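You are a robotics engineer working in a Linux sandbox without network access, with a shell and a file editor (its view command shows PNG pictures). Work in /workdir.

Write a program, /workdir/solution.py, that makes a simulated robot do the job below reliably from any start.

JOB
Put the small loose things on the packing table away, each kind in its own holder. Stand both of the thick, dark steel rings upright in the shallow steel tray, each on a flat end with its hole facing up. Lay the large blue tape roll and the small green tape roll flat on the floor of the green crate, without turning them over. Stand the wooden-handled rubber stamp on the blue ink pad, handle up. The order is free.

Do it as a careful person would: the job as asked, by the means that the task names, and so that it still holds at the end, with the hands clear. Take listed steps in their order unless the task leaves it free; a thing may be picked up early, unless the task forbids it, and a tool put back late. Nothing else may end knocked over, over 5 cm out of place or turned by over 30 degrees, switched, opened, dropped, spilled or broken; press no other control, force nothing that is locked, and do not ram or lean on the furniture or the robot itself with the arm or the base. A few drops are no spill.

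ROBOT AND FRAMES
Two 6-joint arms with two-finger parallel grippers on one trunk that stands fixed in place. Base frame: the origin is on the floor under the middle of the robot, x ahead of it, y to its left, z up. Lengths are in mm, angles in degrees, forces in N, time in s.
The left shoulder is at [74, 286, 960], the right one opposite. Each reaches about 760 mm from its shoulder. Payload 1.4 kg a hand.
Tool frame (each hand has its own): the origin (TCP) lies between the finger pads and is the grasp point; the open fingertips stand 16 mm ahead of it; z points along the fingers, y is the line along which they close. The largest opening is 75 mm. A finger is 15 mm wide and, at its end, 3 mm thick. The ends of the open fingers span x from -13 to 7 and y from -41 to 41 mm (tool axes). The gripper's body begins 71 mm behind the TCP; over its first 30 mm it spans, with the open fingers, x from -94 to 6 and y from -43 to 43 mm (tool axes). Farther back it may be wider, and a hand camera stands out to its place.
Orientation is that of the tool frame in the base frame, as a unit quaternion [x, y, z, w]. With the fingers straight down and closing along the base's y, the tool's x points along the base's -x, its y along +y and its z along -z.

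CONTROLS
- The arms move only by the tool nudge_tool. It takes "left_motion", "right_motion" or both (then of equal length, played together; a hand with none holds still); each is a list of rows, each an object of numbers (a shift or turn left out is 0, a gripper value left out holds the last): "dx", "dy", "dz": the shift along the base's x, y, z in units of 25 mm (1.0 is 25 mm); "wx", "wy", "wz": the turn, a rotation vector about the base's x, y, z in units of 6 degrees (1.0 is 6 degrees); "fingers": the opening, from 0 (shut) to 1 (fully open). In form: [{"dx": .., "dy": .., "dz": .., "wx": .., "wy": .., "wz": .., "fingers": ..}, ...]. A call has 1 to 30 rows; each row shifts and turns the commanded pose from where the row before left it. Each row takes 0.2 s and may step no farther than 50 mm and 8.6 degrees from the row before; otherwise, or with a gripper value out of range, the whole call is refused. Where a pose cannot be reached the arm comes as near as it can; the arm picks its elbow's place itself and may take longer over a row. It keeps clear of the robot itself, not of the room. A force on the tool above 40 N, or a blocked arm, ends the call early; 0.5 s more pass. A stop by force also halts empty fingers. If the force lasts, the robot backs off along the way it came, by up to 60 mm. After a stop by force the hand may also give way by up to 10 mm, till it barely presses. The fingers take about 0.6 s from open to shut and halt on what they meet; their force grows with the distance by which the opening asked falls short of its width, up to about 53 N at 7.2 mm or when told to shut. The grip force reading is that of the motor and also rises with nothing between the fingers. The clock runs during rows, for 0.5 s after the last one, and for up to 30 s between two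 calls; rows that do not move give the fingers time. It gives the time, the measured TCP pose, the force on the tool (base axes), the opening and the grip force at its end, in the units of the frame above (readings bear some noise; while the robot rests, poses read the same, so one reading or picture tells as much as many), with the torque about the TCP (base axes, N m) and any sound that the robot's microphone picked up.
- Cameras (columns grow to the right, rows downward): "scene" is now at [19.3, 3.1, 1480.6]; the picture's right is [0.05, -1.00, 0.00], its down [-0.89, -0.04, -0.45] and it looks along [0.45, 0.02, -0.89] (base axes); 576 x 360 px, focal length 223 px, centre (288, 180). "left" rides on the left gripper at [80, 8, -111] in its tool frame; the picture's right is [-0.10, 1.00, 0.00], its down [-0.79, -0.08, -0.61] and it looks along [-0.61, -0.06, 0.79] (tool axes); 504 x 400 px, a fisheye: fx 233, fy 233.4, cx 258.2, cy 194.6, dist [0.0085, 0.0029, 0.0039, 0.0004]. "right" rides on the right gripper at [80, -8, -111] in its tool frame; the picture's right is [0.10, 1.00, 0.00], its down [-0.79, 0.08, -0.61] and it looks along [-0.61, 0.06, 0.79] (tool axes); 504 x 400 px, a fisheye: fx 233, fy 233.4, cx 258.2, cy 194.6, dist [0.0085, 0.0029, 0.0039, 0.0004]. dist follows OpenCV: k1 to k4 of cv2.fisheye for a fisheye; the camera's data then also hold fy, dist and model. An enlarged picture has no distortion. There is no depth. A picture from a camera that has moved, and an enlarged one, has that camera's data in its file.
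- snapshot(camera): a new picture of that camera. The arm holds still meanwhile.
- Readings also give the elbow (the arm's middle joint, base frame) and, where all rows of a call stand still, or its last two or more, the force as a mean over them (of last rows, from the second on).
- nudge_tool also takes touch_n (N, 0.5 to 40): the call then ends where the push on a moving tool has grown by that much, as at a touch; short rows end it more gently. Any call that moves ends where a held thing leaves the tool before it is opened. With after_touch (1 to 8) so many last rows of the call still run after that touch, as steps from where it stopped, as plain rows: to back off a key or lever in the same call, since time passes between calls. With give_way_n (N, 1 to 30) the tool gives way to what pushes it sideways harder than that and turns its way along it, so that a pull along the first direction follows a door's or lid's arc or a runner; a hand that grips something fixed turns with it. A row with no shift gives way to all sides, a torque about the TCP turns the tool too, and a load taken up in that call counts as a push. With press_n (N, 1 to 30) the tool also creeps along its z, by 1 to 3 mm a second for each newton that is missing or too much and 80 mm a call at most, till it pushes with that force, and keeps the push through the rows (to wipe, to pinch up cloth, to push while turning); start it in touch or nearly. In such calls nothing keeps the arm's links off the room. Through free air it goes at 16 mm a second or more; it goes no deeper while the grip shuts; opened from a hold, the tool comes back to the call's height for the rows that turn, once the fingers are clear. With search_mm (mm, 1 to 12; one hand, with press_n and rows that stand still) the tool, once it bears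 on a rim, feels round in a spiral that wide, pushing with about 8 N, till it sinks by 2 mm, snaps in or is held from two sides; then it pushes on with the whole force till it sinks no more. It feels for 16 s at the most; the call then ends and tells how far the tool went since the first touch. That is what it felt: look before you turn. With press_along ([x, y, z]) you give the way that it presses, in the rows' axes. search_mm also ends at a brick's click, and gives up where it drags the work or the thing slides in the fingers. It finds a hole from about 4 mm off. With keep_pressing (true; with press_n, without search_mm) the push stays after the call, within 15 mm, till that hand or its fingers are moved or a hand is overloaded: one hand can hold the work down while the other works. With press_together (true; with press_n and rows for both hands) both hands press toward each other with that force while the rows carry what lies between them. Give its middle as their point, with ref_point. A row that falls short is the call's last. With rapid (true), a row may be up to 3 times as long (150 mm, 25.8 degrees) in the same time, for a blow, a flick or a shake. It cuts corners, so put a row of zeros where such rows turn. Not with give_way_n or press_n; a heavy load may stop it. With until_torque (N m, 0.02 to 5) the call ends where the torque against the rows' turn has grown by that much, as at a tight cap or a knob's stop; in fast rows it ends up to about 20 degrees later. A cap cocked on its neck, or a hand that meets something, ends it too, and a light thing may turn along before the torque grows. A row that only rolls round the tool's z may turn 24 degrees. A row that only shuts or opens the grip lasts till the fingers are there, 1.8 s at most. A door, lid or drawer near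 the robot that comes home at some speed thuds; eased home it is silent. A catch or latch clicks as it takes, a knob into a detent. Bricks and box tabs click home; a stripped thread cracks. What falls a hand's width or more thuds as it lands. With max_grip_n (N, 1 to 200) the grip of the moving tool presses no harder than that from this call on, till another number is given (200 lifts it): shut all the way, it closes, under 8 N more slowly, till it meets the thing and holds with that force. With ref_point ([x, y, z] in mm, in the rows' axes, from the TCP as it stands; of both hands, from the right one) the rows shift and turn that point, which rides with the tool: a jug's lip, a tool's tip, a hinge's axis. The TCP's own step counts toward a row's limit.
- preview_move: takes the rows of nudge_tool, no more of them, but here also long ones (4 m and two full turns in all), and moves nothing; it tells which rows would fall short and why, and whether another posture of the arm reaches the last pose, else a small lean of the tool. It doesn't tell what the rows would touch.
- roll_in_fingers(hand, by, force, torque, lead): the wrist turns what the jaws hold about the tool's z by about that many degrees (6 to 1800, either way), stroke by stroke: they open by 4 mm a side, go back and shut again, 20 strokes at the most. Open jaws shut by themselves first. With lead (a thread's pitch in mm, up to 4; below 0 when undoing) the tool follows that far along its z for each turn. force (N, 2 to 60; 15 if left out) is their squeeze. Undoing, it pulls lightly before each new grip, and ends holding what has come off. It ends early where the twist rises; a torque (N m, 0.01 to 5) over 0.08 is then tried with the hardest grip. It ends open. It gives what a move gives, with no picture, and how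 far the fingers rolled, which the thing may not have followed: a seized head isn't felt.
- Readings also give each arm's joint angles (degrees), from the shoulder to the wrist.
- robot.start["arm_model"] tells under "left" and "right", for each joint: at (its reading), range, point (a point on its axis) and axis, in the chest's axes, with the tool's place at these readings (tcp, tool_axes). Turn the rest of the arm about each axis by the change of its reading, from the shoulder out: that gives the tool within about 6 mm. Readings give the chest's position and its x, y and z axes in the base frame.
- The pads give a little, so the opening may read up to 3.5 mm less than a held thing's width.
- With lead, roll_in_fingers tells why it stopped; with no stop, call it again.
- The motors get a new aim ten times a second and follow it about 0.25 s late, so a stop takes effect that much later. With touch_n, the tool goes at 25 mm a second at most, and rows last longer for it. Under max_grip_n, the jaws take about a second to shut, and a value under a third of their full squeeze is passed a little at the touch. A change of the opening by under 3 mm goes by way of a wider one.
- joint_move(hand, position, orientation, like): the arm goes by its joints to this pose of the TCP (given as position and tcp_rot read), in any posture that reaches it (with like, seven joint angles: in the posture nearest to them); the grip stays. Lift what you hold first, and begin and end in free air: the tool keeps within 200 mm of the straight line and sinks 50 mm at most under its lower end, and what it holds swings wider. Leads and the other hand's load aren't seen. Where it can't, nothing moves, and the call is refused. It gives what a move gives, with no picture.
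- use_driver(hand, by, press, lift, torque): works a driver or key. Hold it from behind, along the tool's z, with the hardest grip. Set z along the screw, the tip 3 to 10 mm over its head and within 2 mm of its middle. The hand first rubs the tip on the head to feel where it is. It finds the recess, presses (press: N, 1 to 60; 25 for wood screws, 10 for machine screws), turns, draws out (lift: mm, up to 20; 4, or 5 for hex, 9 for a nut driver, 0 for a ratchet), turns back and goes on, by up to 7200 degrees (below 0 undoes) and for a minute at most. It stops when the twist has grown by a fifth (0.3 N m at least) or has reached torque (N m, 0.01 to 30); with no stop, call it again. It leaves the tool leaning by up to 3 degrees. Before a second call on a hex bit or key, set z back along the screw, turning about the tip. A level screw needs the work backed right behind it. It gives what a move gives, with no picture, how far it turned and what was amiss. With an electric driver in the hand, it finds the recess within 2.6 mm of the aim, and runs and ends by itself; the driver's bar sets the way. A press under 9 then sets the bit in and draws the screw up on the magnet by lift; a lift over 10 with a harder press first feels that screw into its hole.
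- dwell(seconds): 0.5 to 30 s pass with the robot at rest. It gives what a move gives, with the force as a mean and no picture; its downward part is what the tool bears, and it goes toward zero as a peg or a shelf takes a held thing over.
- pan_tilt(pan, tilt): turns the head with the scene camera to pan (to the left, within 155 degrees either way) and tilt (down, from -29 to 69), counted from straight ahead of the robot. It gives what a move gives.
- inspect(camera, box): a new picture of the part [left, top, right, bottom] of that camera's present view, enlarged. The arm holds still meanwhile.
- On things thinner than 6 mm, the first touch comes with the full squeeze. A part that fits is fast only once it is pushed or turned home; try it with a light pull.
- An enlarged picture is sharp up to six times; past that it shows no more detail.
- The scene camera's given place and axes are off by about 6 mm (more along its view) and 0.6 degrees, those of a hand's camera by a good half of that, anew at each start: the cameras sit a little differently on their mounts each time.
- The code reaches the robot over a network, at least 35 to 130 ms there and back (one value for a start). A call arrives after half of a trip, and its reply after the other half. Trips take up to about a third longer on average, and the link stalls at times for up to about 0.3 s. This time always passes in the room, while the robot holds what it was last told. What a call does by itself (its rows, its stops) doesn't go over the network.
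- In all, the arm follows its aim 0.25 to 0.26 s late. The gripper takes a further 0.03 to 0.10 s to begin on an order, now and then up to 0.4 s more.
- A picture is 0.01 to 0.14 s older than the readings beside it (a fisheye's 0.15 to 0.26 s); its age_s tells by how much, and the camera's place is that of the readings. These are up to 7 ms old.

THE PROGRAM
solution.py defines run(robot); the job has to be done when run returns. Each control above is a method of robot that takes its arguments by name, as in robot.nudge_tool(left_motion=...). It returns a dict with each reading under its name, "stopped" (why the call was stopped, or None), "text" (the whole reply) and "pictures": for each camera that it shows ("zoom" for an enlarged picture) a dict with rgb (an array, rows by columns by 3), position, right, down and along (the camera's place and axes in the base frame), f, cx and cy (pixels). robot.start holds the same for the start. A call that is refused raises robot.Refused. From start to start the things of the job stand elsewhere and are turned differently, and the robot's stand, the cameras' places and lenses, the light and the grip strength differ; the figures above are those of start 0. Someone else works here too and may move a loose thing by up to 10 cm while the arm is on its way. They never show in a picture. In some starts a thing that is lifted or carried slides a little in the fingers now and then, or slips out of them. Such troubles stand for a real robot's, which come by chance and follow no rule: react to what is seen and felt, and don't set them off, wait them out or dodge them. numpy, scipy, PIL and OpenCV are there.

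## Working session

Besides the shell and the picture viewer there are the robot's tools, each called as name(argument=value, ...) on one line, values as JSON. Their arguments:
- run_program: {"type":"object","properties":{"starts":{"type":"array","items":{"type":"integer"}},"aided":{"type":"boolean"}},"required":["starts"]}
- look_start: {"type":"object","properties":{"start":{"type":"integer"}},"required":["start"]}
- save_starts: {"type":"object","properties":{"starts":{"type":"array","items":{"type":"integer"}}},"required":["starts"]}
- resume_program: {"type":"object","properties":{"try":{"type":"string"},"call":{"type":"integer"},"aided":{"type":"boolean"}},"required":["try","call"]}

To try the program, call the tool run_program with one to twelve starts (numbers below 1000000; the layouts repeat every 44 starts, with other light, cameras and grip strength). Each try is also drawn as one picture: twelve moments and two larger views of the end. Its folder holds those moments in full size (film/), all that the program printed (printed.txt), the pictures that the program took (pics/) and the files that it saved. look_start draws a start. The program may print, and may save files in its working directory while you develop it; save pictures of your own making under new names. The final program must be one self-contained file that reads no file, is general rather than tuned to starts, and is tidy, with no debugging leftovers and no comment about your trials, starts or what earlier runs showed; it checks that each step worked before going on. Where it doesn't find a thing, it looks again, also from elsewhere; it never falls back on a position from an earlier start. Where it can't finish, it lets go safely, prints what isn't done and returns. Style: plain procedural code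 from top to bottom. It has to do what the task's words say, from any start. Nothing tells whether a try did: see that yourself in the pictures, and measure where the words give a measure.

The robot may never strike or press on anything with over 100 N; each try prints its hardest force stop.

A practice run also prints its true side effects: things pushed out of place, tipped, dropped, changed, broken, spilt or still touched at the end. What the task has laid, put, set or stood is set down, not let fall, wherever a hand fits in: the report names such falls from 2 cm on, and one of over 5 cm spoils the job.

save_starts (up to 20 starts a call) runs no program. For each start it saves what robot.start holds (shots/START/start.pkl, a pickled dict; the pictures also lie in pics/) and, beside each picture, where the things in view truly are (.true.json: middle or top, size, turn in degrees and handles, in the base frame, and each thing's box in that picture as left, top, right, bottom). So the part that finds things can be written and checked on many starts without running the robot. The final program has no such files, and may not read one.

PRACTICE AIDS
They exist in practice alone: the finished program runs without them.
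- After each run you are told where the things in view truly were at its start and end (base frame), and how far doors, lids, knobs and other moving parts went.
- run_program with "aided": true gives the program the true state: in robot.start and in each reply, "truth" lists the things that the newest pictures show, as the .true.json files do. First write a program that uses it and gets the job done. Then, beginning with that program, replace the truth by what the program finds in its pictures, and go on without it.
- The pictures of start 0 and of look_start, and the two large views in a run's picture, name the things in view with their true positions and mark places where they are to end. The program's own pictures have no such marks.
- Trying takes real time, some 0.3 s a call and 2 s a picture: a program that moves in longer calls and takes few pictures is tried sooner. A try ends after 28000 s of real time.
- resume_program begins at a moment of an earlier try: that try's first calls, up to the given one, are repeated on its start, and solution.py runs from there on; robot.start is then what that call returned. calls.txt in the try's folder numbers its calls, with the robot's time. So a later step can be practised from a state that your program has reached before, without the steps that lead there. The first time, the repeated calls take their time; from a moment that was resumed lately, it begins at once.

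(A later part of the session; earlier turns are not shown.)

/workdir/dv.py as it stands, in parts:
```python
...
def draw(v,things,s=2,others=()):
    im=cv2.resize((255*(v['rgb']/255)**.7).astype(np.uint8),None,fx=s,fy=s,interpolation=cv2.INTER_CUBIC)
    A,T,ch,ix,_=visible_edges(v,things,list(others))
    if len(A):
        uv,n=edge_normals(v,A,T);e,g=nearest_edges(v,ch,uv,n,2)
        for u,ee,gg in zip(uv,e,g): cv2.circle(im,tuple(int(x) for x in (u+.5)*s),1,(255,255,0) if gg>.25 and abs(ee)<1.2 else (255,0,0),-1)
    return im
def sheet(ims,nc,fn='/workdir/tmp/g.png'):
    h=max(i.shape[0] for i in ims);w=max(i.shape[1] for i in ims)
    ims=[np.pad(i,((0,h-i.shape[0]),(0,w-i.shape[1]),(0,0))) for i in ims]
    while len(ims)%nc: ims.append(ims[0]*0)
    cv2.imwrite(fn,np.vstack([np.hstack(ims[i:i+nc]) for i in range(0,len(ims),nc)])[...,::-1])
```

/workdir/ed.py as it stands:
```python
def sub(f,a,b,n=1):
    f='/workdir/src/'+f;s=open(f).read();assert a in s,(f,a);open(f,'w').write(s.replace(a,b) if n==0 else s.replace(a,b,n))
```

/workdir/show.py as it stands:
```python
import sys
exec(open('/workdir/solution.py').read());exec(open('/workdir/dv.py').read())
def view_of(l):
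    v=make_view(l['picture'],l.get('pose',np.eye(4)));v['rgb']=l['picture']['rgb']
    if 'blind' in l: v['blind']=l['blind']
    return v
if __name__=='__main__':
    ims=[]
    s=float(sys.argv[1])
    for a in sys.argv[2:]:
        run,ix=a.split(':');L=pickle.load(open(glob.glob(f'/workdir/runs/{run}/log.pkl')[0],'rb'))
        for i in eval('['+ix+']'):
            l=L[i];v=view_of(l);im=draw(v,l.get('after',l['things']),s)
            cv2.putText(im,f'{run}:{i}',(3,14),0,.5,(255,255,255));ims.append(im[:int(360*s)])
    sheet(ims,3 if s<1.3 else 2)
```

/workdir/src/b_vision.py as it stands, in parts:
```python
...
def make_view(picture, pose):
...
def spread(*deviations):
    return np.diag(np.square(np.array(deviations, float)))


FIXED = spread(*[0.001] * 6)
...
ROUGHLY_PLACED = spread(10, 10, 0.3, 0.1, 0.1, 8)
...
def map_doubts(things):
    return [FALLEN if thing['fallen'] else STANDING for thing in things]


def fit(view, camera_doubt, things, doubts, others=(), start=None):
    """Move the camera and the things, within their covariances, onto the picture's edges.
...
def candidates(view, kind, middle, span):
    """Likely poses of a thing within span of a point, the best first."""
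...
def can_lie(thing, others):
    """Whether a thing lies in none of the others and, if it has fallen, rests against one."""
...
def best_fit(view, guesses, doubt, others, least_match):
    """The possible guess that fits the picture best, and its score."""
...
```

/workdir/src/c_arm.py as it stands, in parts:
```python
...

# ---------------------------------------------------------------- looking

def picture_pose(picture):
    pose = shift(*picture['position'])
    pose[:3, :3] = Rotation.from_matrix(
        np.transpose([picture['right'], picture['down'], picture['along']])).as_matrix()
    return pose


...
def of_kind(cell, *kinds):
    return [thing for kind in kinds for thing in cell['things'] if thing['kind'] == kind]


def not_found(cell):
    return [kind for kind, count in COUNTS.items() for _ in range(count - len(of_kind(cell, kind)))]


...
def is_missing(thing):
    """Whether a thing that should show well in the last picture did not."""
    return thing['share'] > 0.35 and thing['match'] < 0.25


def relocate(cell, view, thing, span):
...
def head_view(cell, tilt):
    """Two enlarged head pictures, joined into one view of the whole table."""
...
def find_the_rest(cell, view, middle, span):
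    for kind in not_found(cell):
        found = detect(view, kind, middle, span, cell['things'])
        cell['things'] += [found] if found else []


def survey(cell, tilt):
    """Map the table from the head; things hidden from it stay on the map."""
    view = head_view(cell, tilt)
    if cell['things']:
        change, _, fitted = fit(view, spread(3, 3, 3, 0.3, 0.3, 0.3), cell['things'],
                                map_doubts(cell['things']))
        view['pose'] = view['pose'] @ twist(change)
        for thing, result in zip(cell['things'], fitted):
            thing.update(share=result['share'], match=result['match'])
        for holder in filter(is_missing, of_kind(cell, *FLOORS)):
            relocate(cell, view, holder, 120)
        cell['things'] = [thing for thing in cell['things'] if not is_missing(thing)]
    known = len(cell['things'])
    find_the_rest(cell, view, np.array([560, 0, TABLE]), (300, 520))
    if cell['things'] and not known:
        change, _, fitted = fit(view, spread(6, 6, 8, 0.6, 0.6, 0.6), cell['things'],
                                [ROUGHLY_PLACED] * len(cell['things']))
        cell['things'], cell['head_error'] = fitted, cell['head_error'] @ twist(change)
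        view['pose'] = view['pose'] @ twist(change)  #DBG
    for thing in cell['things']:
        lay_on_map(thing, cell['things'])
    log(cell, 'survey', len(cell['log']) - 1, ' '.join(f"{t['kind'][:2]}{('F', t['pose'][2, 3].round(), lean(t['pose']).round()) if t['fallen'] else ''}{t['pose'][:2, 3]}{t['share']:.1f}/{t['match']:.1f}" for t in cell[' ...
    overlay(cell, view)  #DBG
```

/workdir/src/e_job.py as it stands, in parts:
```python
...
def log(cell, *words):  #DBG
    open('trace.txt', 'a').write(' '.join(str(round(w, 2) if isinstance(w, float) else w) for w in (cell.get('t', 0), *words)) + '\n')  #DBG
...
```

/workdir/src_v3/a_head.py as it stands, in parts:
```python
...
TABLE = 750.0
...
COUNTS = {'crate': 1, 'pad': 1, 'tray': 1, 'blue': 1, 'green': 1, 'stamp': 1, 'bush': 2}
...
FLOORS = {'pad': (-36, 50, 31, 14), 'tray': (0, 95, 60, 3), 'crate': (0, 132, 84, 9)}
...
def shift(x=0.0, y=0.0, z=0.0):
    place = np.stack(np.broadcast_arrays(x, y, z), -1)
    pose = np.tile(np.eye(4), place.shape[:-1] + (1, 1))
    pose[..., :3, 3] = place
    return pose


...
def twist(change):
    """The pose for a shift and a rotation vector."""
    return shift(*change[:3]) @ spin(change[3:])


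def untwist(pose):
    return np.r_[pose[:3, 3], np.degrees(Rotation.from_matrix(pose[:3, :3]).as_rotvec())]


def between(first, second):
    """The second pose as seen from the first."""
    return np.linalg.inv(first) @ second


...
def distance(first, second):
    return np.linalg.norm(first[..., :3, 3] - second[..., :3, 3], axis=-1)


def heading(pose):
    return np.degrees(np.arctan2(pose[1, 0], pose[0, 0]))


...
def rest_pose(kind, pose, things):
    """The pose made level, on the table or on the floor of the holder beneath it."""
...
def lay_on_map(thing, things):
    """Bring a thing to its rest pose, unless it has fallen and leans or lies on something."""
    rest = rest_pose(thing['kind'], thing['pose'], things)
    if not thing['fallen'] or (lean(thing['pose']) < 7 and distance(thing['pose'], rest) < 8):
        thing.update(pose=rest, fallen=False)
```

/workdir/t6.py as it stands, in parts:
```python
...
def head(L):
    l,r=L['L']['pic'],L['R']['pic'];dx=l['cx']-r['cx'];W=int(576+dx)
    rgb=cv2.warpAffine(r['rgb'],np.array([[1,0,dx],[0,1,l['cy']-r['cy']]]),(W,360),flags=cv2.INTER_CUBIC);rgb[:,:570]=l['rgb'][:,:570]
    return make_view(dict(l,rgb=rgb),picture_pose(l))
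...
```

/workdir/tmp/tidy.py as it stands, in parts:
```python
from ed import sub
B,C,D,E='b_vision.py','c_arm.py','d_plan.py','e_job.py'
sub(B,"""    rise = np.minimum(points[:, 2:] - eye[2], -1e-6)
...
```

```bash
cd /workdir && cat > tmp/v2.py <<'EOF'
import sys
exec(open('/workdir/show.py').read().split("if __name__")[0])
l=pickle.load(open('runs/027_start690907/log.pkl','rb'))[0];v=make_view(l['picture'],picture_pose(l['picture']))
cell={'things':[]};find_the_rest(cell,v,np.array([560,0,TABLE]),(300,520))
oth=cell['things'][:3]
print([(t['kind'],t['pose'][:3,3],heading(t['pose'])) for t in cell['things']])
print(untwist(between(v['pose'],l['pose'])))
out=[]
for pose in candidates(v,'blue',np.array([560,0,TABLE]),(300,520)):
    t={'kind':'blue','pose':rest_pose('blue',pose,oth),'fallen':False}
    for _ in range(2): t,=fit(v,FIXED,[t],[ROUGHLY_PLACED],oth)[2]
    print(pose[:3,3],t['pose'][:3,3],t['match'],t['share'],can_lie(t,oth));out.append(t)
v['rgb']=l['picture']['rgb']
sheet([draw(v,cell['things']+out[:1],2)],1)
EOF
OMP_NUM_THREADS=1 python3 tmp/v2.py
```

```text
[('crate', array([645. , -48.4, 750. ]), np.float64(89.60476091390035)), ('pad', array([631.4, 270.1, 750. ]), np.float64(63.97518251378363)), ('tray', array([ 682.3, -318.8,  750. ]), np.float64(163.32282568490064)), ('green', array([390.6, 102.7, 750. ]), np.float64(-0.0243168050921811)), ('stamp', array([447.2, 231.5, 750. ]), np.float64(88.73710525125193)), ('bush', array([ 456. , -437.4,  750. ]), np.float64(-0.15732442524607937)), ('bush', array([ 467.8, -181.4,  750. ]), np.float64(-0.19081269688084546))]
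[ 0.4 -1.4 14.8 -0.2 -0.   0. ]
[372. -60. 750.] [372.8 -57.5 750. ] 0.6477272727272727 1.0 True
[420.  28. 750.] [419.7  28.8 750. ] 0.06818181818181818 1.0 True
[688. 236. 750.] [683.2 243.1 764. ] 0.09090909090909091 1.0 True
[636. 260. 750.] [626.  259.4 764. ] 0.06896551724137931 0.9886363636363636 True
[ 340. -148.  750.] [ 341.  -150.7  750. ] 0.09090909090909091 1.0 True
[368.  36. 750.] [367.6  38.6 750. ] 0.10227272727272728 1.0 True
```

View /workdir/tmp/g.png

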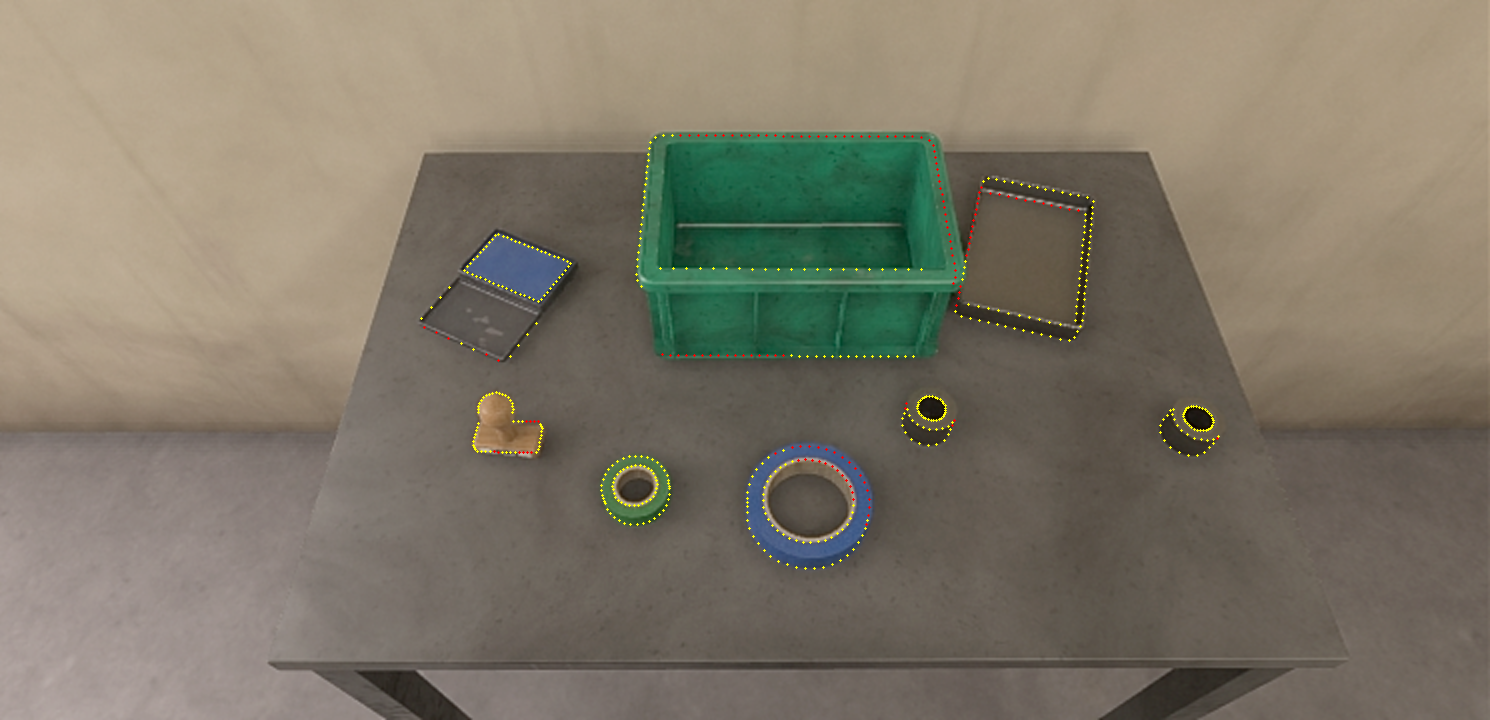

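```bash
cd /workdir && cat > tmp/e.py <<'EOF'
from ed import sub
s=open('src/c_arm.py').read()
a=s.index("def survey(cell, tilt):")
new='''def map_afresh(cell, view):
    """Find the things, and from their sizes the head camera's error; then look for the rest."""
    for _ in range(2):
        find_the_rest(cell, view, *WHOLE_TABLE)
        change, _, cell['things'] = fit(view, spread(6, 6, 10, 0.6, 0.6, 0.6), cell['things'],
                                        [ROUGHLY_PLACED] * len(cell['things']))
        view['pose'] = view['pose'] @ twist(change)
        cell['head_error'] = cell['head_error'] @ twist(change)


def update_map(cell, view):
    """Search again for the things that have moved; those hidden from view stay on the map."""
    change, _, fitted = fit(view, spread(3, 3, 3, 0.3, 0.3, 0.3), cell['things'],
                            map_doubts(cell['things']))
    view['pose'] = view['pose'] @ twist(change)
    for thing, result in zip(cell['things'], fitted):
        thing.update(share=result['share'], match=result['match'])
    for holder in filter(is_missing, of_kind(cell, *FLOORS)):
        relocate(cell, view, holder, 120)
    cell['things'] = [thing for thing in cell['things'] if not is_missing(thing)]
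    find_the_rest(cell, view, *WHOLE_TABLE)


def survey(cell, tilt):
    """Map the table from the head."""
    view = head_view(cell, tilt)
    if cell['things']:
        update_map(cell, view)
    else:
        map_afresh(cell, view)
    for thing in cell['things']:
        lay_on_map(thing, cell['things'])
'''
rest=s[a:];k=rest.index("    log(cell, 'survey'")
open('src/c_arm.py','w').write(s[:a]+new+rest[k:])
sub('c_arm.py','''# ---------------------------------------------------------------- looking

''','''# ---------------------------------------------------------------- looking

# The middle of the area that the head searches, and how far it reaches along x and y.
WHOLE_TABLE = np.array([560, 0, TABLE]), (300, 520)


''')
EOF
PYTHONPATH=. python3 tmp/e.py && python3 build.py; cat > tmp/v.py <<'EOF'
import sys
exec(open('/workdir/show.py').read().split("if __name__")[0])
from multiprocessing import Pool
def one(a):
    f,dz=a
    l=pickle.load(open(f,'rb'))[0];v=make_view(l['picture'],picture_pose(l['picture']))
    real=untwist(between(v['pose'],l['pose']))[2]
    v['pose']=v['pose']@shift(z=real+dz)
    cell={'things':[],'head_error':np.eye(4)};map_afresh(cell,v)
    err=max(min(distance(t['pose'],u['pose']) for u in l['after'] if u['kind']==t['kind']) for t in cell['things'])
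    return f.split('/')[1],round(real,1),dz,not_found(cell),round(err,1),round(untwist(cell['head_error'])[2]+dz,1),' '.join(f"{t['kind'][:2]}{'F' if t['fallen'] else ''}{t['match']:.2f}" for t in cell['things'])
F=sorted(glob.glob('runs/01[89]*/log.pkl')+glob.glob('runs/02[0125-7]*/log.pkl'))
real=[]
for f in F:
    l=pickle.load(open(f,'rb'))[0];real.append(untwist(between(picture_pose(l['picture']),l['pose']))[2])
print(np.sort(real).round(0),np.std(real))
with Pool(2) as p: R=p.map(one,[(f,dz) for f in sorted(glob.glob('runs/027*/log.pkl')) for dz in (-26,-18,18,26)])
for r in R: print(*r)
EOF
OMP_NUM_THREADS=1 python3 tmp/v.py
```

```text
1620 lines
[-15. -12. -12. -11. -10.  -8.  -7.  -7.  -7.  -6.  -6.  -6.  -5.  -5.  -5.  -5.  -5.  -4.  -4.  -4.  -4.  -4.  -4.  -3.  -3.  -3.  -3.  -2.  -2.  -1.  -1.  -1.  -1.  -1.  -1.  -0.  -0.  -0.   0.
   0.   0.   0.   0.   0.   1.   1.   1.   1.   1.   2.   3.   3.   3.   3.   3.   3.   4.   4.   4.   4.   4.   4.   4.   4.   5.   6.   6.   6.   6.   7.   7.   7.   7.   7.   8.   8.   9.   9.
  10.  10.  10.  11.  12.  13.  15.] 6.086983246655636
027_start211448 4.4 -26 [] 4.7 -2.6 cr0.97 pa0.97 tr0.69 bl1.00 gr1.00 st0.79 bu0.93 bu0.93
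027_start211448 4.4 -18 [] 3.2 -1.7 cr0.97 pa0.97 tr0.69 bl1.00 gr1.00 st0.79 bu0.93 bu0.93
027_start211448 4.4 18 [] 2.8 2.0 cr0.96 pa0.97 tr0.69 bl1.00 gr1.00 st0.75 bu0.93 bu0.93
027_start211448 4.4 26 [] 81.3 3.1 cr0.45 pa1.00 tr0.74 blF0.86 grF0.72 st0.78 bu0.93 bu0.93
027_start244301 -3.8 -26 [] 4.7 -6.6 cr0.99 pa0.88 tr0.84 gr1.00 st0.76 bu0.91 bu0.89 bl1.00
027_start244301 -3.8 -18 [] 3.2 -3.7 cr1.00 pa0.88 tr0.80 bl1.00 gr0.99 st0.75 bu0.93 bu0.89
027_start244301 -3.8 18 [] 1.9 1.4 cr1.00 pa0.88 tr0.77 bl1.00 gr0.99 st0.76 bu0.91 bu0.91
027_start244301 -3.8 26 [] 3.3 2.7 cr1.00 pa0.88 tr0.76 bl1.00 gr0.99 st0.76 bu0.91 bu0.91
027_start395328 -7.1 -26 [] 9.0 -6.2 cr0.94 pa0.90 tr0.84 gr0.99 st0.86 bu0.93 bu0.95 bl1.00
027_start395328 -7.1 -18 [] 6.3 -3.8 cr0.97 pa0.90 tr0.84 bl1.00 gr0.99 st0.86 bu0.95 bu0.93
027_start395328 -7.1 18 [] 3.3 1.4 cr0.99 pa0.90 tr0.84 bl1.00 gr0.99 st0.84 bu0.95 bu0.93
027_start395328 -7.1 26 [] 5.5 3.0 cr1.00 pa0.90 tr0.82 bl1.00 gr0.99 st0.83 bu0.93 bu0.95
027_start419808 3.6 -26 [] 2.9 -0.8 cr1.00 pa0.90 tr0.83 bl1.00 gr0.99 st0.91 bu0.96 bu0.95
027_start419808 3.6 -18 [] 1.8 -0.1 cr1.00 pa0.90 tr0.83 bl1.00 gr0.99 st0.91 bu0.96 bu0.95
027_start419808 3.6 18 [] 2.3 2.1 cr1.00 pa0.90 tr0.82 bl1.00 gr0.99 st0.93 bu0.95 bu0.96
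027_start419808 3.6 26 [] 3.0 2.7 cr1.00 pa0.90 tr0.82 bl1.00 gr0.99 st0.93 bu0.95 bu0.96
027_start458270 10.2 -26 [] 3.1 -1.1 cr1.00 pa0.94 tr0.75 gr1.00 st0.83 bu0.96 bu0.96 bl1.00
027_start458270 10.2 -18 [] 1.7 0.6 cr1.00 pa0.94 tr0.72 bl1.00 gr1.00 st0.83 bu0.96 bu0.96
027_start458270 10.2 18 [] 6.3 6.0 cr1.00 pa0.94 tr0.68 bl1.00 gr1.00 st0.82 bu0.96 bu0.96
027_start458270 10.2 26 [] 8.0 7.3 cr1.00 pa0.94 tr0.68 bl1.00 gr1.00 st0.82 bu0.96 bu0.96
027_start582389 4.1 -26 [] 5.1 -3.1 cr1.00 pa1.00 tr0.84 gr0.99 st0.83 bu0.95 bu0.93 bl1.00
027_start582389 4.1 -18 [] 3.2 -1.0 cr1.00 pa1.00 tr0.79 bl1.00 gr1.00 st0.85 bu0.95 bu0.93
027_start582389 4.1 18 [] 5.8 4.3 cr1.00 pa1.00 tr0.77 bl1.00 gr0.99 st0.83 bu0.93 bu0.89
027_start582389 4.1 26 [] 6.9 5.2 cr1.00 pa1.00 tr0.75 bl1.00 gr0.97 st0.85 bu0.93 bu0.89
027_start653535 0.4 -26 [] 5.6 -2.4 cr1.00 pa0.90 tr0.78 gr1.00 st0.89 bu0.97 bu0.96 bl1.00
027_start653535 0.4 -18 [] 3.8 -1.6 cr1.00 pa0.90 tr0.77 bl1.00 gr1.00 st0.89 bu0.97 bu0.95
027_start653535 0.4 18 [] 4.4 1.5 cr1.00 pa0.90 tr0.76 bl1.00 gr1.00 st0.89 bu0.95 bu0.97
027_start653535 0.4 26 [] 6.6 2.4 cr1.00 pa0.90 tr0.76 bl1.00 gr1.00 st0.89 bu0.95 bu0.97
027_start654136 3.2 -26 [] 6.0 -2.6 cr0.96 pa0.90 tr0.86 gr1.00 st0.81 bu0.95 bu0.96 bl1.00
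027_start654136 3.2 -18 [] 3.9 -0.7 cr0.99 pa0.90 tr0.85 bl1.00 gr1.00 st0.83 bu0.95 bu0.96
027_start654136 3.2 18 [] 6.0 4.2 cr1.00 pa0.90 tr0.81 bl1.00 gr1.00 st0.83 bu0.95 bu0.96
027_start654136 3.2 26 [] 7.5 4.6 cr1.00 pa0.90 tr0.80 bl1.00 gr0.99 st0.83 bu0.95 bu0.96
027_start677954 -5.4 -26 [] 8.6 -4.9 cr0.98 pa0.99 tr0.79 bl1.00 gr1.00 st0.96 bu0.95 bu0.89
027_start677954 -5.4 -18 [] 6.6 -4.0 cr0.97 pa0.99 tr0.79 bl1.00 gr1.00 st0.94 bu0.95 bu0.89
027_start677954 -5.4 18 [] 2.2 0.1 cr0.94 pa0.99 tr0.78 bl1.00 gr1.00 st0.96 bu0.95 bu0.89
027_start677954 -5.4 26 [] 4.7 1.1 cr0.94 pa0.99 tr0.78 bl1.00 gr1.00 st0.94 bu0.95 bu0.89
027_start690907 14.8 -26 ['blue'] 2.1 2.9 pa0.99 tr0.74 gr1.00 st0.86 bu0.98 bu0.96 cr1.00
027_start690907 14.8 -18 [] 22.5 5.7 cr1.00 pa0.99 tr0.73 gr1.00 st0.88 bu0.98 bu0.96 bl1.00
027_start690907 14.8 18 [] 24.1 8.1 cr0.99 pa0.99 tr0.76 bl1.00 gr1.00 st0.88 bu0.98 bu0.96
027_start690907 14.8 26 [] 24.5 8.7 cr0.99 pa0.99 tr0.76 bl1.00 gr1.00 st0.88 bu0.98 bu0.96
027_start704024 -2.5 -26 [] 5.9 -3.9 cr0.95 pa0.90 tr0.78 gr1.00 st0.78 bu0.95 bu0.89 bl1.00
027_start704024 -2.5 -18 [] 4.0 -2.4 cr0.97 pa0.90 tr0.79 bl1.00 gr0.99 st0.77 bu0.95 bu0.89
027_start704024 -2.5 18 [] 4.3 2.4 cr0.99 pa0.90 tr0.74 bl1.00 gr0.99 st0.79 bu0.95 bu0.89
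027_start704024 -2.5 26 [] 379.0 4.4 cr0.99 pa0.90 tr0.62 bl1.00 gr0.99 st0.81 bu0.95 bu0.89
027_start753141 3.8 -26 [] 5.8 -3.2 cr1.00 pa1.00 tr0.80 bl1.00 gr1.00 st0.75 bu0.95 bu0.93
027_start753141 3.8 -18 [] 3.7 -2.4 cr1.00 pa1.00 tr0.80 bl1.00 gr1.00 st0.75 bu0.95 bu0.93
027_start753141 3.8 18 [] 3.4 1.5 cr1.00 pa1.00 tr0.80 bl1.00 gr1.00 st0.71 bu0.95 bu0.93
027_start753141 3.8 26 [] 4.5 2.4 cr1.00 pa1.00 tr0.80 bl1.00 gr1.00 st0.71 bu0.95 bu0.93
```

```bash
cd /workdir && cat > tmp/v2.py <<'EOF'
import sys
exec(open('/workdir/show.py').read().split("if __name__")[0])
ims=[]
for run,dz in (('027_start704024',26),('027_start211448',26)):
    l=pickle.load(open(f'runs/{run}/log.pkl','rb'))[0];v=make_view(l['picture'],picture_pose(l['picture']))
    real=untwist(between(v['pose'],l['pose']))[2]
    v['pose']=v['pose']@shift(z=real+dz)
    cell={'things':[],'head_error':np.eye(4)};map_afresh(cell,v)
    print([(t['kind'],t['pose'][:3,3].round(),round(t['match'],2)) for t in cell['things']])
    v['rgb']=l['picture']['rgb'];ims.append(draw(v,cell['things'],1.3))
sheet(ims,2)
EOF
OMP_NUM_THREADS=1 python3 tmp/v2.py
```

```text
[('crate', array([596.,  54., 750.]), np.float64(0.99)), ('pad', array([653., 282., 750.]), np.float64(0.9)), ('tray', array([ 220., -206.,  750.]), np.float64(0.62)), ('blue', array([336., 113., 750.]), np.float64(1.0)), ('green', array([337., 255., 750.]), np.float64(0.99)), ('stamp', array([308., 417., 750.]), np.float64(0.81)), ('bush', array([ 448., -128.,  750.]), np.float64(0.95)), ('bush', array([ 326., -119.,  750.]), np.float64(0.89))]
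[('crate', array([530., 119., 750.]), np.float64(0.45)), ('pad', array([572., 324., 750.]), np.float64(1.0)), ('tray', array([ 557., -235.,  750.]), np.float64(0.74)), ('blue', array([368.,  47., 768.]), np.float64(0.86)), ('green', array([368., 186., 821.]), np.float64(0.72)), ('stamp', array([404., 296., 750.]), np.float64(0.78)), ('bush', array([ 377., -319.,  750.]), np.float64(0.93)), ('bush', array([ 369., -155.,  750.]), np.float64(0.93))]
```

View /workdir/tmp/g.png

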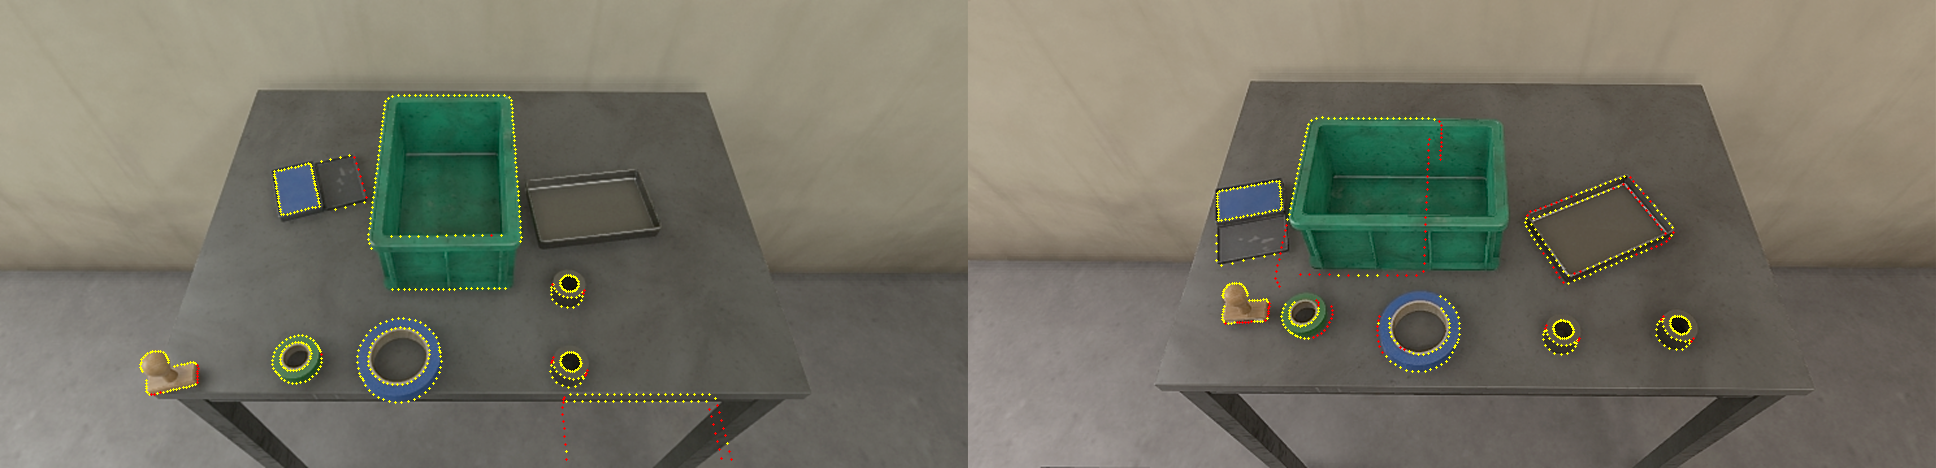

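```bash
cd /workdir && cat > tmp/e.py <<'EOF'
from ed import sub
sub('c_arm.py','''    """Find the things, and from their sizes the head camera's error; then look for the rest."""
    for _ in range(2):
''','''    """Find the things, and from their sizes the head camera's error; then do both again."""
    for _ in range(2):
        cell['things'] = []
''')
EOF
PYTHONPATH=. python3 tmp/e.py && python3 build.py; cat > tmp/v3.py <<'EOF'
import sys
exec(open('/workdir/show.py').read().split("if __name__")[0])
from multiprocessing import Pool
def one(f):
    l=pickle.load(open(f,'rb'))[0];v=make_view(l['picture'],l['pose'])
    true=[dict(t,fallen=False) for t in l['after']];out={}
    for kind in ('crate','pad','tray','stamp','bush'):
        oth=[t for t in true if list(COUNTS).index(t['kind'])<list(COUNTS).index(kind)]
        best=[0,0,None]
        for pose in candidates(v,kind,*WHOLE_TABLE):
            t,s=best_fit(v,[{'kind':kind,'pose':rest_pose(kind,pose,oth),'fallen':False}],ROUGHLY_PLACED,oth,0.1)
            if t is None: continue
            good=min(distance(t['pose'],u['pose']) for u in true if u['kind']==kind)<12
            if good: best[0]=max(best[0],s)
            elif s>best[1]: best[1],best[2]=s,t['pose'][:2,3].round().tolist()
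        out[kind]=best
    return f.split('/')[1],out
F=sorted(glob.glob('runs/01[89]*/log.pkl')+glob.glob('runs/02[0125-7]*/log.pkl'))
with Pool(2) as p: R=p.map(one,F)
for kind in ('crate','pad','tray','stamp','bush'):
    print(kind)
    for r in sorted(R,key=lambda r:r[1][kind][0]-r[1][kind][1])[:4]: print('  ',r[0],np.round(r[1][kind][:2],2).tolist(),r[1][kind][2])
EOF
OMP_NUM_THREADS=1 python3 tmp/v3.py; OMP_NUM_THREADS=1 python3 tmp/v.py | awk '$4!="[]" || $5>9'
```

```text
1621 lines
crate
   018_start22 [0.99, 0.81] [584.0, -154.0]
   021_start769433 [0.93, 0.73] [637.0, -6.0]
   020_start397695 [0.98, 0.72] [573.0, 101.0]
   025_start495936 [0.98, 0.68] [610.0, 26.0]
pad
   020_start491501 [0.92, 0.86] [601.0, 150.0]
   021_start112963 [0.88, 0.79] [626.0, 344.0]
   025_start657199 [0.88, 0.79] [623.0, 336.0]
   018_start20 [0.89, 0.79] [818.0, 279.0]
tray
   021_start112963 [0.74, 0.63] [630.0, -422.0]
   020_start491501 [0.64, 0.52] [210.0, 178.0]
   018_start29 [0.74, 0.61] [472.0, -378.0]
   020_start132996 [0.7, 0.56] [536.0, -228.0]
stamp
   025_start608313 [0.69, 0.41] [436.0, 349.0]
   025_start80530 [0.82, 0.53] [387.0, 221.0]
   027_start458270 [0.83, 0.53] [384.0, 222.0]
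   025_start856566 [0.72, 0.42] [403.0, 375.0]
bush
   018_start26 [0.97, 0.62] [792.0, -35.0]
   018_start25 [0.93, 0.57] [800.0, 36.0]
   026_start596861 [0.96, 0.6] [798.0, -34.0]
   018_start27 [0.93, 0.56] [739.0, 37.0]
Still running in the background as job /tmp/bash_jobs.1000/0e4d9ba7e87d (pid 8022).
```

```bash
tail -8 /tmp/bash_jobs.1000/0e4d9ba7e87d/stdout
```

```text
   018_start27 [0.93, 0.56] [739.0, 37.0]
[-15. -12. -12. -11. -10.  -8.  -7.  -7.  -7.  -6.  -6.  -6.  -5.  -5.  -5.  -5.  -5.  -4.  -4.  -4.  -4.  -4.  -4.  -3.  -3.  -3.  -3.  -2.  -2.  -1.  -1.  -1.  -1.  -1.  -1.  -0.  -0.  -0.   0.
   0.   0.   0.   0.   0.   1.   1.   1.   1.   1.   2.   3.   3.   3.   3.   3.   3.   4.   4.   4.   4.   4.   4.   4.   4.   5.   6.   6.   6.   6.   7.   7.   7.   7.   7.   8.   8.   9.   9.
  10.  10.  10.  11.  12.  13.  15.] 6.086983246655636
027_start690907 14.8 -26 ['blue'] 2.1 2.9 cr1.00 pa0.99 tr0.74 gr1.00 st0.86 bu0.98 bu0.96
027_start690907 14.8 -18 [] 22.5 5.6 cr1.00 pa1.00 tr0.73 bl1.00 gr1.00 st0.89 bu0.98 bu0.96
027_start690907 14.8 18 [] 24.1 8.1 cr0.99 pa0.99 tr0.75 bl1.00 gr1.00 st0.88 bu0.98 bu0.96
027_start690907 14.8 26 [] 24.5 8.7 cr0.99 pa0.99 tr0.76 bl1.00 gr1.00 st0.88 bu0.98 bu0.96
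```

run_program(starts=[162502,543780,766906,258854,720142,488231,259938,128734,709404,392848,743009,790460])

```text
start 162502: the program ran to its end; ended at 361 s after 189 calls; force stops 0; side effects: none; picture: runs/028_start162502/film.png
truly, at the start (base frame, mm): steel bush middle [346.0, -386.0, 765.0], turned 46.0 degrees; steel tray top [549.0, -359.0, 753.0], turned 46.0 degrees; steel bush middle [386.0, -225.0, 765.0], turned 55.0 degrees; masking tape middle [350.0, -81.0, 762.0], turned -63.0 degrees; bright green crate top [654.0, -46.0, 759.0], turned -25.0 degrees; insulating tape middle [335.0, 53.0, 759.0], turned -9.0 degrees; rubber stamp middle [351.0, 203.0, 789.0], turned -151.0 degrees; ink pad top [518.0, 249.0, 764.0], turned 100.0 degrees; ink pad middle [482.0, 243.0, 758.0], turned 100.0 degrees; steel tray middle [549.0, -359.0, 762.0], turned 46.0 degrees; bright green crate middle [654.0, -46.0, 815.0], turned -25.0 degrees
truly, at the end (base frame, mm): steel bush middle [572.0, -339.0, 769.0], turned 52.0 degrees; steel tray top [549.0, -359.0, 753.0], turned 46.0 degrees; steel bush middle [517.0, -393.0, 769.0], turned 86.0 degrees; masking tape middle [680.0, -58.0, 771.0], turned 42.0 degrees; bright green crate top [650.0, -42.0, 759.0], turned -24.0 degrees; insulating tape middle [573.0, -8.0, 768.0], turned 111.0 degrees; rubber stamp middle [519.0, 248.0, 803.0], turned -79.0 degrees; ink pad top [518.0, 249.0, 764.0], turned 100.0 degrees
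Setback: the green tape roll has been moved
Everything is put away.

start 543780: the program ran to its end; ended at 287 s after 153 calls; force stops 0; side effects: none; picture: runs/028_start543780/film.png
truly, at the start (base frame, mm): steel bush middle [371.0, -323.0, 765.0], turned -150.0 degrees; steel tray top [552.0, -239.0, 753.0], turned -64.0 degrees; steel bush middle [363.0, -159.0, 765.0], turned -169.0 degrees; masking tape middle [368.0, 41.0, 762.0], turned -107.0 degrees; insulating tape middle [392.0, 208.0, 759.0], turned -86.0 degrees; rubber stamp middle [397.0, 293.0, 789.0], turned -85.0 degrees; ink pad top [598.0, 330.0, 764.0], turned 104.0 degrees; bright green crate middle [570.0, 69.0, 815.0], turned -90.0 degrees; ink pad middle [563.0, 322.0, 758.0], turned 104.0 degrees; steel tray middle [552.0, -239.0, 762.0], turned -64.0 degrees
truly, at the end (base frame, mm): steel bush middle [553.0, -203.0, 769.0], turned -141.0 degrees; steel tray top [552.0, -239.0, 753.0], turned -64.0 degrees; steel bush middle [576.0, -277.0, 769.0], turned 125.0 degrees; masking tape middle [554.0, 7.0, 771.0], turned -145.0 degrees; bright green crate top [570.0, 69.0, 759.0], turned -90.0 degrees; insulating tape middle [569.0, 163.0, 768.0], turned -45.0 degrees; rubber stamp middle [599.0, 330.0, 803.0], turned -76.0 degrees; ink pad top [598.0, 330.0, 764.0], turned 104.0 degrees
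Setback: stopped in row 1 (left hand): the held thing left the tool; the commanded pose is now the measured one
Everything is put away.

start 766906: the program ran to its end; ended at 403 s after 232 calls; force stops 0; side effects: none; picture: runs/028_start766906/film.png
truly, at the start (base frame, mm): steel bush middle [503.0, -350.0, 765.0], turned 171.0 degrees; steel bush middle [374.0, -98.0, 765.0], turned -88.0 degrees; masking tape middle [396.0, 5.0, 762.0], turned -6.0 degrees; bright green crate top [727.0, -46.0, 759.0], turned 178.0 degrees; insulating tape middle [409.0, 162.0, 759.0], turned 110.0 degrees; rubber stamp middle [431.0, 364.0, 789.0], turned 139.0 degrees; ink pad middle [685.0, 252.0, 758.0], turned -65.0 degrees
truly, at the end (base frame, mm): steel bush middle [503.0, -350.0, 765.0], turned 171.0 degrees; steel tray top [691.0, -332.0, 753.0], turned 17.0 degrees; steel bush middle [675.0, -339.0, 769.0], turned -111.0 degrees; masking tape middle [758.0, -40.0, 771.0], turned -147.0 degrees; bright green crate top [724.0, -40.0, 759.0], turned 179.0 degrees; rubber stamp middle [651.0, 236.0, 803.0], turned 115.0 degrees; ink pad top [652.0, 236.0, 764.0], turned -65.0 degrees
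Setback: the steel ring has been moved
Setback: the steel ring has been moved
Setback: no place for the steel ring is in reach
Setback: no place for the steel ring is in reach
Setback: no place for the steel ring is in reach
Setback: no place for the steel ring is in reach
Setback: no place for the steel ring is in reach
Setback: no place for the steel ring is in reach
Setback: no place for the steel ring is in reach
Setback: no place for the steel ring is in reach
Setback: no place for the steel ring is in reach
Setback: no place for the steel ring is in reach
Setback: no place for the steel ring is in reach
Setback: no place for the steel ring is in reach
Setback: no place for the steel ring is in reach
Not done: steel ring not put away. Last trouble: no place for the steel ring is in reach.

start 258854: the program ran to its end; ended at 252 s after 124 calls; force stops 0; side effects: none; picture: runs/028_start258854/film.png
truly, at the start (base frame, mm): steel bush middle [406.0, -426.0, 765.0], turned -162.0 degrees; steel tray top [552.0, -399.0, 753.0], turned 1.0 degrees; steel bush middle [327.0, -303.0, 765.0], turned 118.0 degrees; masking tape middle [361.0, -88.0, 762.0], turned 136.0 degrees; insulating tape middle [462.0, 51.0, 759.0], turned 20.0 degrees; rubber stamp middle [316.0, 150.0, 789.0], turned -123.0 degrees; ink pad top [570.0, 179.0, 764.0], turned 2.0 degrees; steel tray middle [552.0, -399.0, 762.0], turned 1.0 degrees; bright green crate middle [570.0, -170.0, 815.0], turned -90.0 degrees; ink pad middle [569.0, 215.0, 758.0], turned 2.0 degrees
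truly, at the end (base frame, mm): steel bush middle [511.0, -400.0, 769.0], turned -167.0 degrees; steel tray top [552.0, -399.0, 753.0], turned 1.0 degrees; steel bush middle [583.0, -398.0, 769.0], turned 119.0 degrees; masking tape middle [570.0, -218.0, 771.0], turned 137.0 degrees; insulating tape middle [571.0, -102.0, 768.0], turned 139.0 degrees; rubber stamp middle [574.0, 178.0, 803.0], turned -178.0 degrees; ink pad top [570.0, 179.0, 764.0], turned 2.0 degrees
Everything is put away.

start 720142: the program ran to its end; ended at 373 s after 187 calls; force stops 0; side effects: none; picture: runs/028_start720142/film.png
truly, at the start (base frame, mm): steel bush middle [334.0, -221.0, 765.0], turned -169.0 degrees; steel tray top [530.0, -251.0, 753.0], turned 180.0 degrees; steel bush middle [319.0, -109.0, 765.0], turned -132.0 degrees; masking tape middle [366.0, 7.0, 762.0], turned -75.0 degrees; bright green crate top [675.0, 5.0, 759.0], turned 24.0 degrees; insulating tape middle [358.0, 122.0, 759.0], turned -89.0 degrees; rubber stamp middle [339.0, 222.0, 789.0], turned 105.0 degrees; ink pad top [479.0, 229.0, 764.0], turned -4.0 degrees; steel tray middle [530.0, -251.0, 762.0], turned 180.0 degrees; ink pad middle [482.0, 265.0, 758.0], turned -4.0 degrees; bright green crate middle [675.0, 5.0, 815.0], turned 24.0 degrees
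truly, at the end (base frame, mm): steel bush middle [577.0, -252.0, 769.0], turned 180.0 degrees; steel tray top [530.0, -251.0, 753.0], turned 180.0 degrees; steel bush middle [496.0, -249.0, 769.0], turned -173.0 degrees; masking tape middle [713.0, -12.0, 771.0], turned -49.0 degrees; bright green crate top [671.0, -2.0, 759.0], turned 23.0 degrees; insulating tape middle [589.0, -37.0, 768.0], turned -138.0 degrees; rubber stamp middle [482.0, 230.0, 803.0], turned 176.0 degrees; ink pad top [479.0, 229.0, 764.0], turned -4.0 degrees
Setback: the blue tape roll is not to be seen
Everything is put away.

start 488231: the program ran to its end; ended at 419 s after 219 calls; force stops 0; side effects: none; picture: runs/028_start488231/film.png
truly, at the start (base frame, mm): steel bush middle [357.0, -347.0, 765.0], turned -135.0 degrees; steel tray top [529.0, -362.0, 753.0], turned -96.0 degrees; steel bush middle [329.0, -210.0, 765.0], turned -163.0 degrees; masking tape middle [358.0, -82.0, 762.0], turned 33.0 degrees; bright green crate top [592.0, -62.0, 759.0], turned 104.0 degrees; insulating tape middle [405.0, 76.0, 759.0], turned -171.0 degrees; rubber stamp middle [356.0, 153.0, 789.0], turned 147.0 degrees; ink pad top [466.0, 264.0, 764.0], turned 3.0 degrees; ink pad middle [464.0, 300.0, 758.0], turned 3.0 degrees; bright green crate middle [592.0, -62.0, 815.0], turned 104.0 degrees; steel tray middle [529.0, -362.0, 762.0], turned -96.0 degrees
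truly, at the end (base frame, mm): steel bush middle [544.0, -334.0, 769.0], turned -131.0 degrees; steel tray top [529.0, -362.0, 753.0], turned -96.0 degrees; steel bush middle [525.0, -407.0, 769.0], turned 95.0 degrees; masking tape middle [593.0, -7.0, 771.0], turned -44.0 degrees; bright green crate top [585.0, -60.0, 759.0], turned 104.0 degrees; insulating tape middle [601.0, -127.0, 768.0], turned -172.0 degrees; rubber stamp middle [470.0, 263.0, 803.0], turned -177.0 degrees; ink pad top [466.0, 264.0, 764.0], turned 3.0 degrees
Setback: the blue tape roll has been moved
Everything is put away.

start 259938: the program ran to its end; ended at 371 s after 189 calls; force stops 0; side effects: none; picture: runs/028_start259938/film.png
truly, at the start (base frame, mm): steel bush middle [503.0, -350.0, 765.0], turned 171.0 degrees; steel bush middle [374.0, -98.0, 765.0], turned -88.0 degrees; masking tape middle [396.0, 5.0, 762.0], turned -6.0 degrees; bright green crate top [727.0, -46.0, 759.0], turned 178.0 degrees; insulating tape middle [409.0, 162.0, 759.0], turned 110.0 degrees; rubber stamp middle [431.0, 364.0, 789.0], turned 139.0 degrees; ink pad middle [685.0, 252.0, 758.0], turned -65.0 degrees
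truly, at the end (base frame, mm): steel bush middle [647.0, -345.0, 769.0], turned -162.0 degrees; steel tray top [691.0, -332.0, 753.0], turned 17.0 degrees; steel bush middle [719.0, -323.0, 769.0], turned -132.0 degrees; masking tape middle [757.0, -41.0, 771.0], turned 157.0 degrees; bright green crate top [724.0, -41.0, 759.0], turned 179.0 degrees; rubber stamp middle [654.0, 234.0, 803.0], turned 114.0 degrees; ink pad top [652.0, 236.0, 764.0], turned -65.0 degrees
Everything is put away.

start 128734: the program ran to its end; ended at 335 s after 171 calls; force stops 0; side effects: none; picture: runs/028_start128734/film.png
truly, at the start (base frame, mm): steel bush middle [323.0, -270.0, 765.0], turned 172.0 degrees; steel tray top [517.0, -259.0, 753.0], turned -12.0 degrees; steel bush middle [441.0, -123.0, 765.0], turned 8.0 degrees; masking tape middle [312.0, -62.0, 762.0], turned 75.0 degrees; insulating tape middle [370.0, 96.0, 759.0], turned 83.0 degrees; rubber stamp middle [285.0, 218.0, 789.0], turned 122.0 degrees; ink pad top [429.0, 254.0, 764.0], turned -22.0 degrees; steel tray middle [517.0, -259.0, 762.0], turned -12.0 degrees; ink pad middle [442.0, 288.0, 758.0], turned -22.0 degrees; bright green crate middle [597.0, 22.0, 815.0], turned 95.0 degrees
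truly, at the end (base frame, mm): steel bush middle [564.0, -270.0, 769.0], turned 145.0 degrees; steel tray top [517.0, -259.0, 753.0], turned -12.0 degrees; steel bush middle [478.0, -251.0, 769.0], turned -143.0 degrees; masking tape middle [579.0, 84.0, 771.0], turned 71.0 degrees; bright green crate top [591.0, 20.0, 759.0], turned 95.0 degrees; insulating tape middle [602.0, -48.0, 768.0], turned 38.0 degrees; rubber stamp middle [433.0, 255.0, 803.0], turned 160.0 degrees; ink pad top [429.0, 254.0, 764.0], turned -22.0 degrees
Setback: the blue tape roll has been moved
Everything is put away.

start 709404: the program ran to its end; ended at 355 s after 184 calls; force stops 0; side effects: none; picture: runs/028_start709404/film.png
truly, at the start (base frame, mm): steel bush middle [325.0, -150.0, 765.0], turned -87.0 degrees; steel tray top [566.0, -264.0, 753.0], turned 107.0 degrees; steel bush middle [413.0, -151.0, 765.0], turned 153.0 degrees; masking tape middle [391.0, 85.0, 762.0], turned 7.0 degrees; insulating tape middle [360.0, 208.0, 759.0], turned 168.0 degrees; rubber stamp middle [396.0, 319.0, 789.0], turned 35.0 degrees; ink pad top [496.0, 296.0, 764.0], turned -87.0 degrees; ink pad middle [532.0, 298.0, 758.0], turned -87.0 degrees; bright green crate middle [612.0, 67.0, 815.0], turned 84.0 degrees; steel tray middle [566.0, -264.0, 762.0], turned 107.0 degrees
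truly, at the end (base frame, mm): steel bush middle [584.0, -307.0, 769.0], turned -144.0 degrees; steel tray top [566.0, -264.0, 753.0], turned 107.0 degrees; steel bush middle [546.0, -239.0, 769.0], turned 141.0 degrees; masking tape middle [622.0, 106.0, 771.0], turned 19.0 degrees; bright green crate top [611.0, 61.0, 759.0], turned 83.0 degrees; insulating tape middle [603.0, -7.0, 768.0], turned 10.0 degrees; rubber stamp middle [498.0, 296.0, 803.0], turned 93.0 degrees; ink pad top [496.0, 296.0, 764.0], turned -87.0 degrees
Everything is put away.

start 392848: the program ran to its end; ended at 423 s after 220 calls; force stops 0; side effects: none; picture: runs/028_start392848/film.png
truly, at the start (base frame, mm): steel bush middle [477.0, -257.0, 765.0], turned 91.0 degrees; steel tray top [693.0, -338.0, 753.0], turned -111.0 degrees; steel bush middle [348.0, -159.0, 765.0], turned -46.0 degrees; masking tape middle [392.0, 46.0, 762.0], turned -31.0 degrees; bright green crate top [679.0, -41.0, 759.0], turned -180.0 degrees; insulating tape middle [538.0, 162.0, 759.0], turned -131.0 degrees; rubber stamp middle [468.0, 275.0, 789.0], turned -30.0 degrees; ink pad top [700.0, 297.0, 764.0], turned -162.0 degrees; bright green crate middle [679.0, -41.0, 815.0], turned -180.0 degrees; ink pad middle [711.0, 263.0, 758.0], turned -162.0 degrees; steel tray middle [693.0, -338.0, 762.0], turned -111.0 degrees
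truly, at the end (base frame, mm): steel bush middle [671.0, -364.0, 769.0], turned 61.0 degrees; steel tray top [693.0, -338.0, 753.0], turned -111.0 degrees; steel bush middle [693.0, -292.0, 769.0], turned -34.0 degrees; masking tape middle [723.0, -38.0, 771.0], turned -59.0 degrees; bright green crate top [680.0, -37.0, 759.0], turned -179.0 degrees; rubber stamp middle [704.0, 298.0, 803.0], turned 18.0 degrees; ink pad top [700.0, 297.0, 764.0], turned -162.0 degrees
Setback: stopped in row 9 (left hand): the held thing left the tool; the commanded pose is now the measured one
Everything is put away.

start 743009: the program ran to its end; ended at 384 s after 209 calls; force stops 0; side effects: none; picture: runs/028_start743009/film.png
truly, at the start (base frame, mm): steel bush middle [380.0, -310.0, 765.0], turned 71.0 degrees; steel tray top [665.0, -181.0, 753.0], turned 29.0 degrees; steel bush middle [392.0, -93.0, 765.0], turned -74.0 degrees; masking tape middle [406.0, 69.0, 762.0], turned -100.0 degrees; bright green crate top [694.0, 53.0, 759.0], turned -180.0 degrees; insulating tape middle [444.0, 222.0, 759.0], turned 46.0 degrees; rubber stamp middle [383.0, 347.0, 789.0], turned 61.0 degrees; ink pad top [669.0, 366.0, 764.0], turned -178.0 degrees; steel tray middle [665.0, -181.0, 762.0], turned 29.0 degrees
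truly, at the end (base frame, mm): steel bush middle [679.0, -174.0, 769.0], turned 51.0 degrees; steel tray top [665.0, -181.0, 753.0], turned 29.0 degrees; steel bush middle [626.0, -204.0, 769.0], turned -105.0 degrees; masking tape middle [643.0, 38.0, 771.0], turned -81.0 degrees; bright green crate top [692.0, 57.0, 759.0], turned 180.0 degrees; insulating tape middle [762.0, 58.0, 768.0], turned 56.0 degrees; rubber stamp middle [680.0, 368.0, 803.0], turned 2.0 degrees; ink pad top [669.0, 366.0, 764.0], turned -178.0 degrees
Everything is put away.

start 790460: the program ran to its end; ended at 410 s after 214 calls; force stops 0; side effects: none; picture: runs/028_start790460/film.png
truly, at the start (base frame, mm): steel bush middle [554.0, -372.0, 765.0], turned -2.0 degrees; steel tray top [669.0, -397.0, 753.0], turned 96.0 degrees; steel bush middle [424.0, -326.0, 765.0], turned 70.0 degrees; masking tape middle [428.0, -163.0, 762.0], turned -69.0 degrees; bright green crate top [686.0, -141.0, 759.0], turned 168.0 degrees; insulating tape middle [390.0, -43.0, 759.0], turned 171.0 degrees; rubber stamp middle [386.0, 107.0, 789.0], turned -153.0 degrees; ink pad top [686.0, 195.0, 764.0], turned 65.0 degrees
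truly, at the end (base frame, mm): steel bush middle [649.0, -372.0, 769.0], turned 14.0 degrees; steel tray top [669.0, -397.0, 753.0], turned 96.0 degrees; steel bush middle [684.0, -442.0, 769.0], turned 46.0 degrees; masking tape middle [712.0, -145.0, 771.0], turned 84.0 degrees; bright green crate top [681.0, -136.0, 759.0], turned 169.0 degrees; insulating tape middle [593.0, -118.0, 768.0], turned 10.0 degrees; rubber stamp middle [687.0, 195.0, 803.0], turned -112.0 degrees; ink pad top [686.0, 195.0, 764.0], turned 65.0 degrees
Everything is put away.
```

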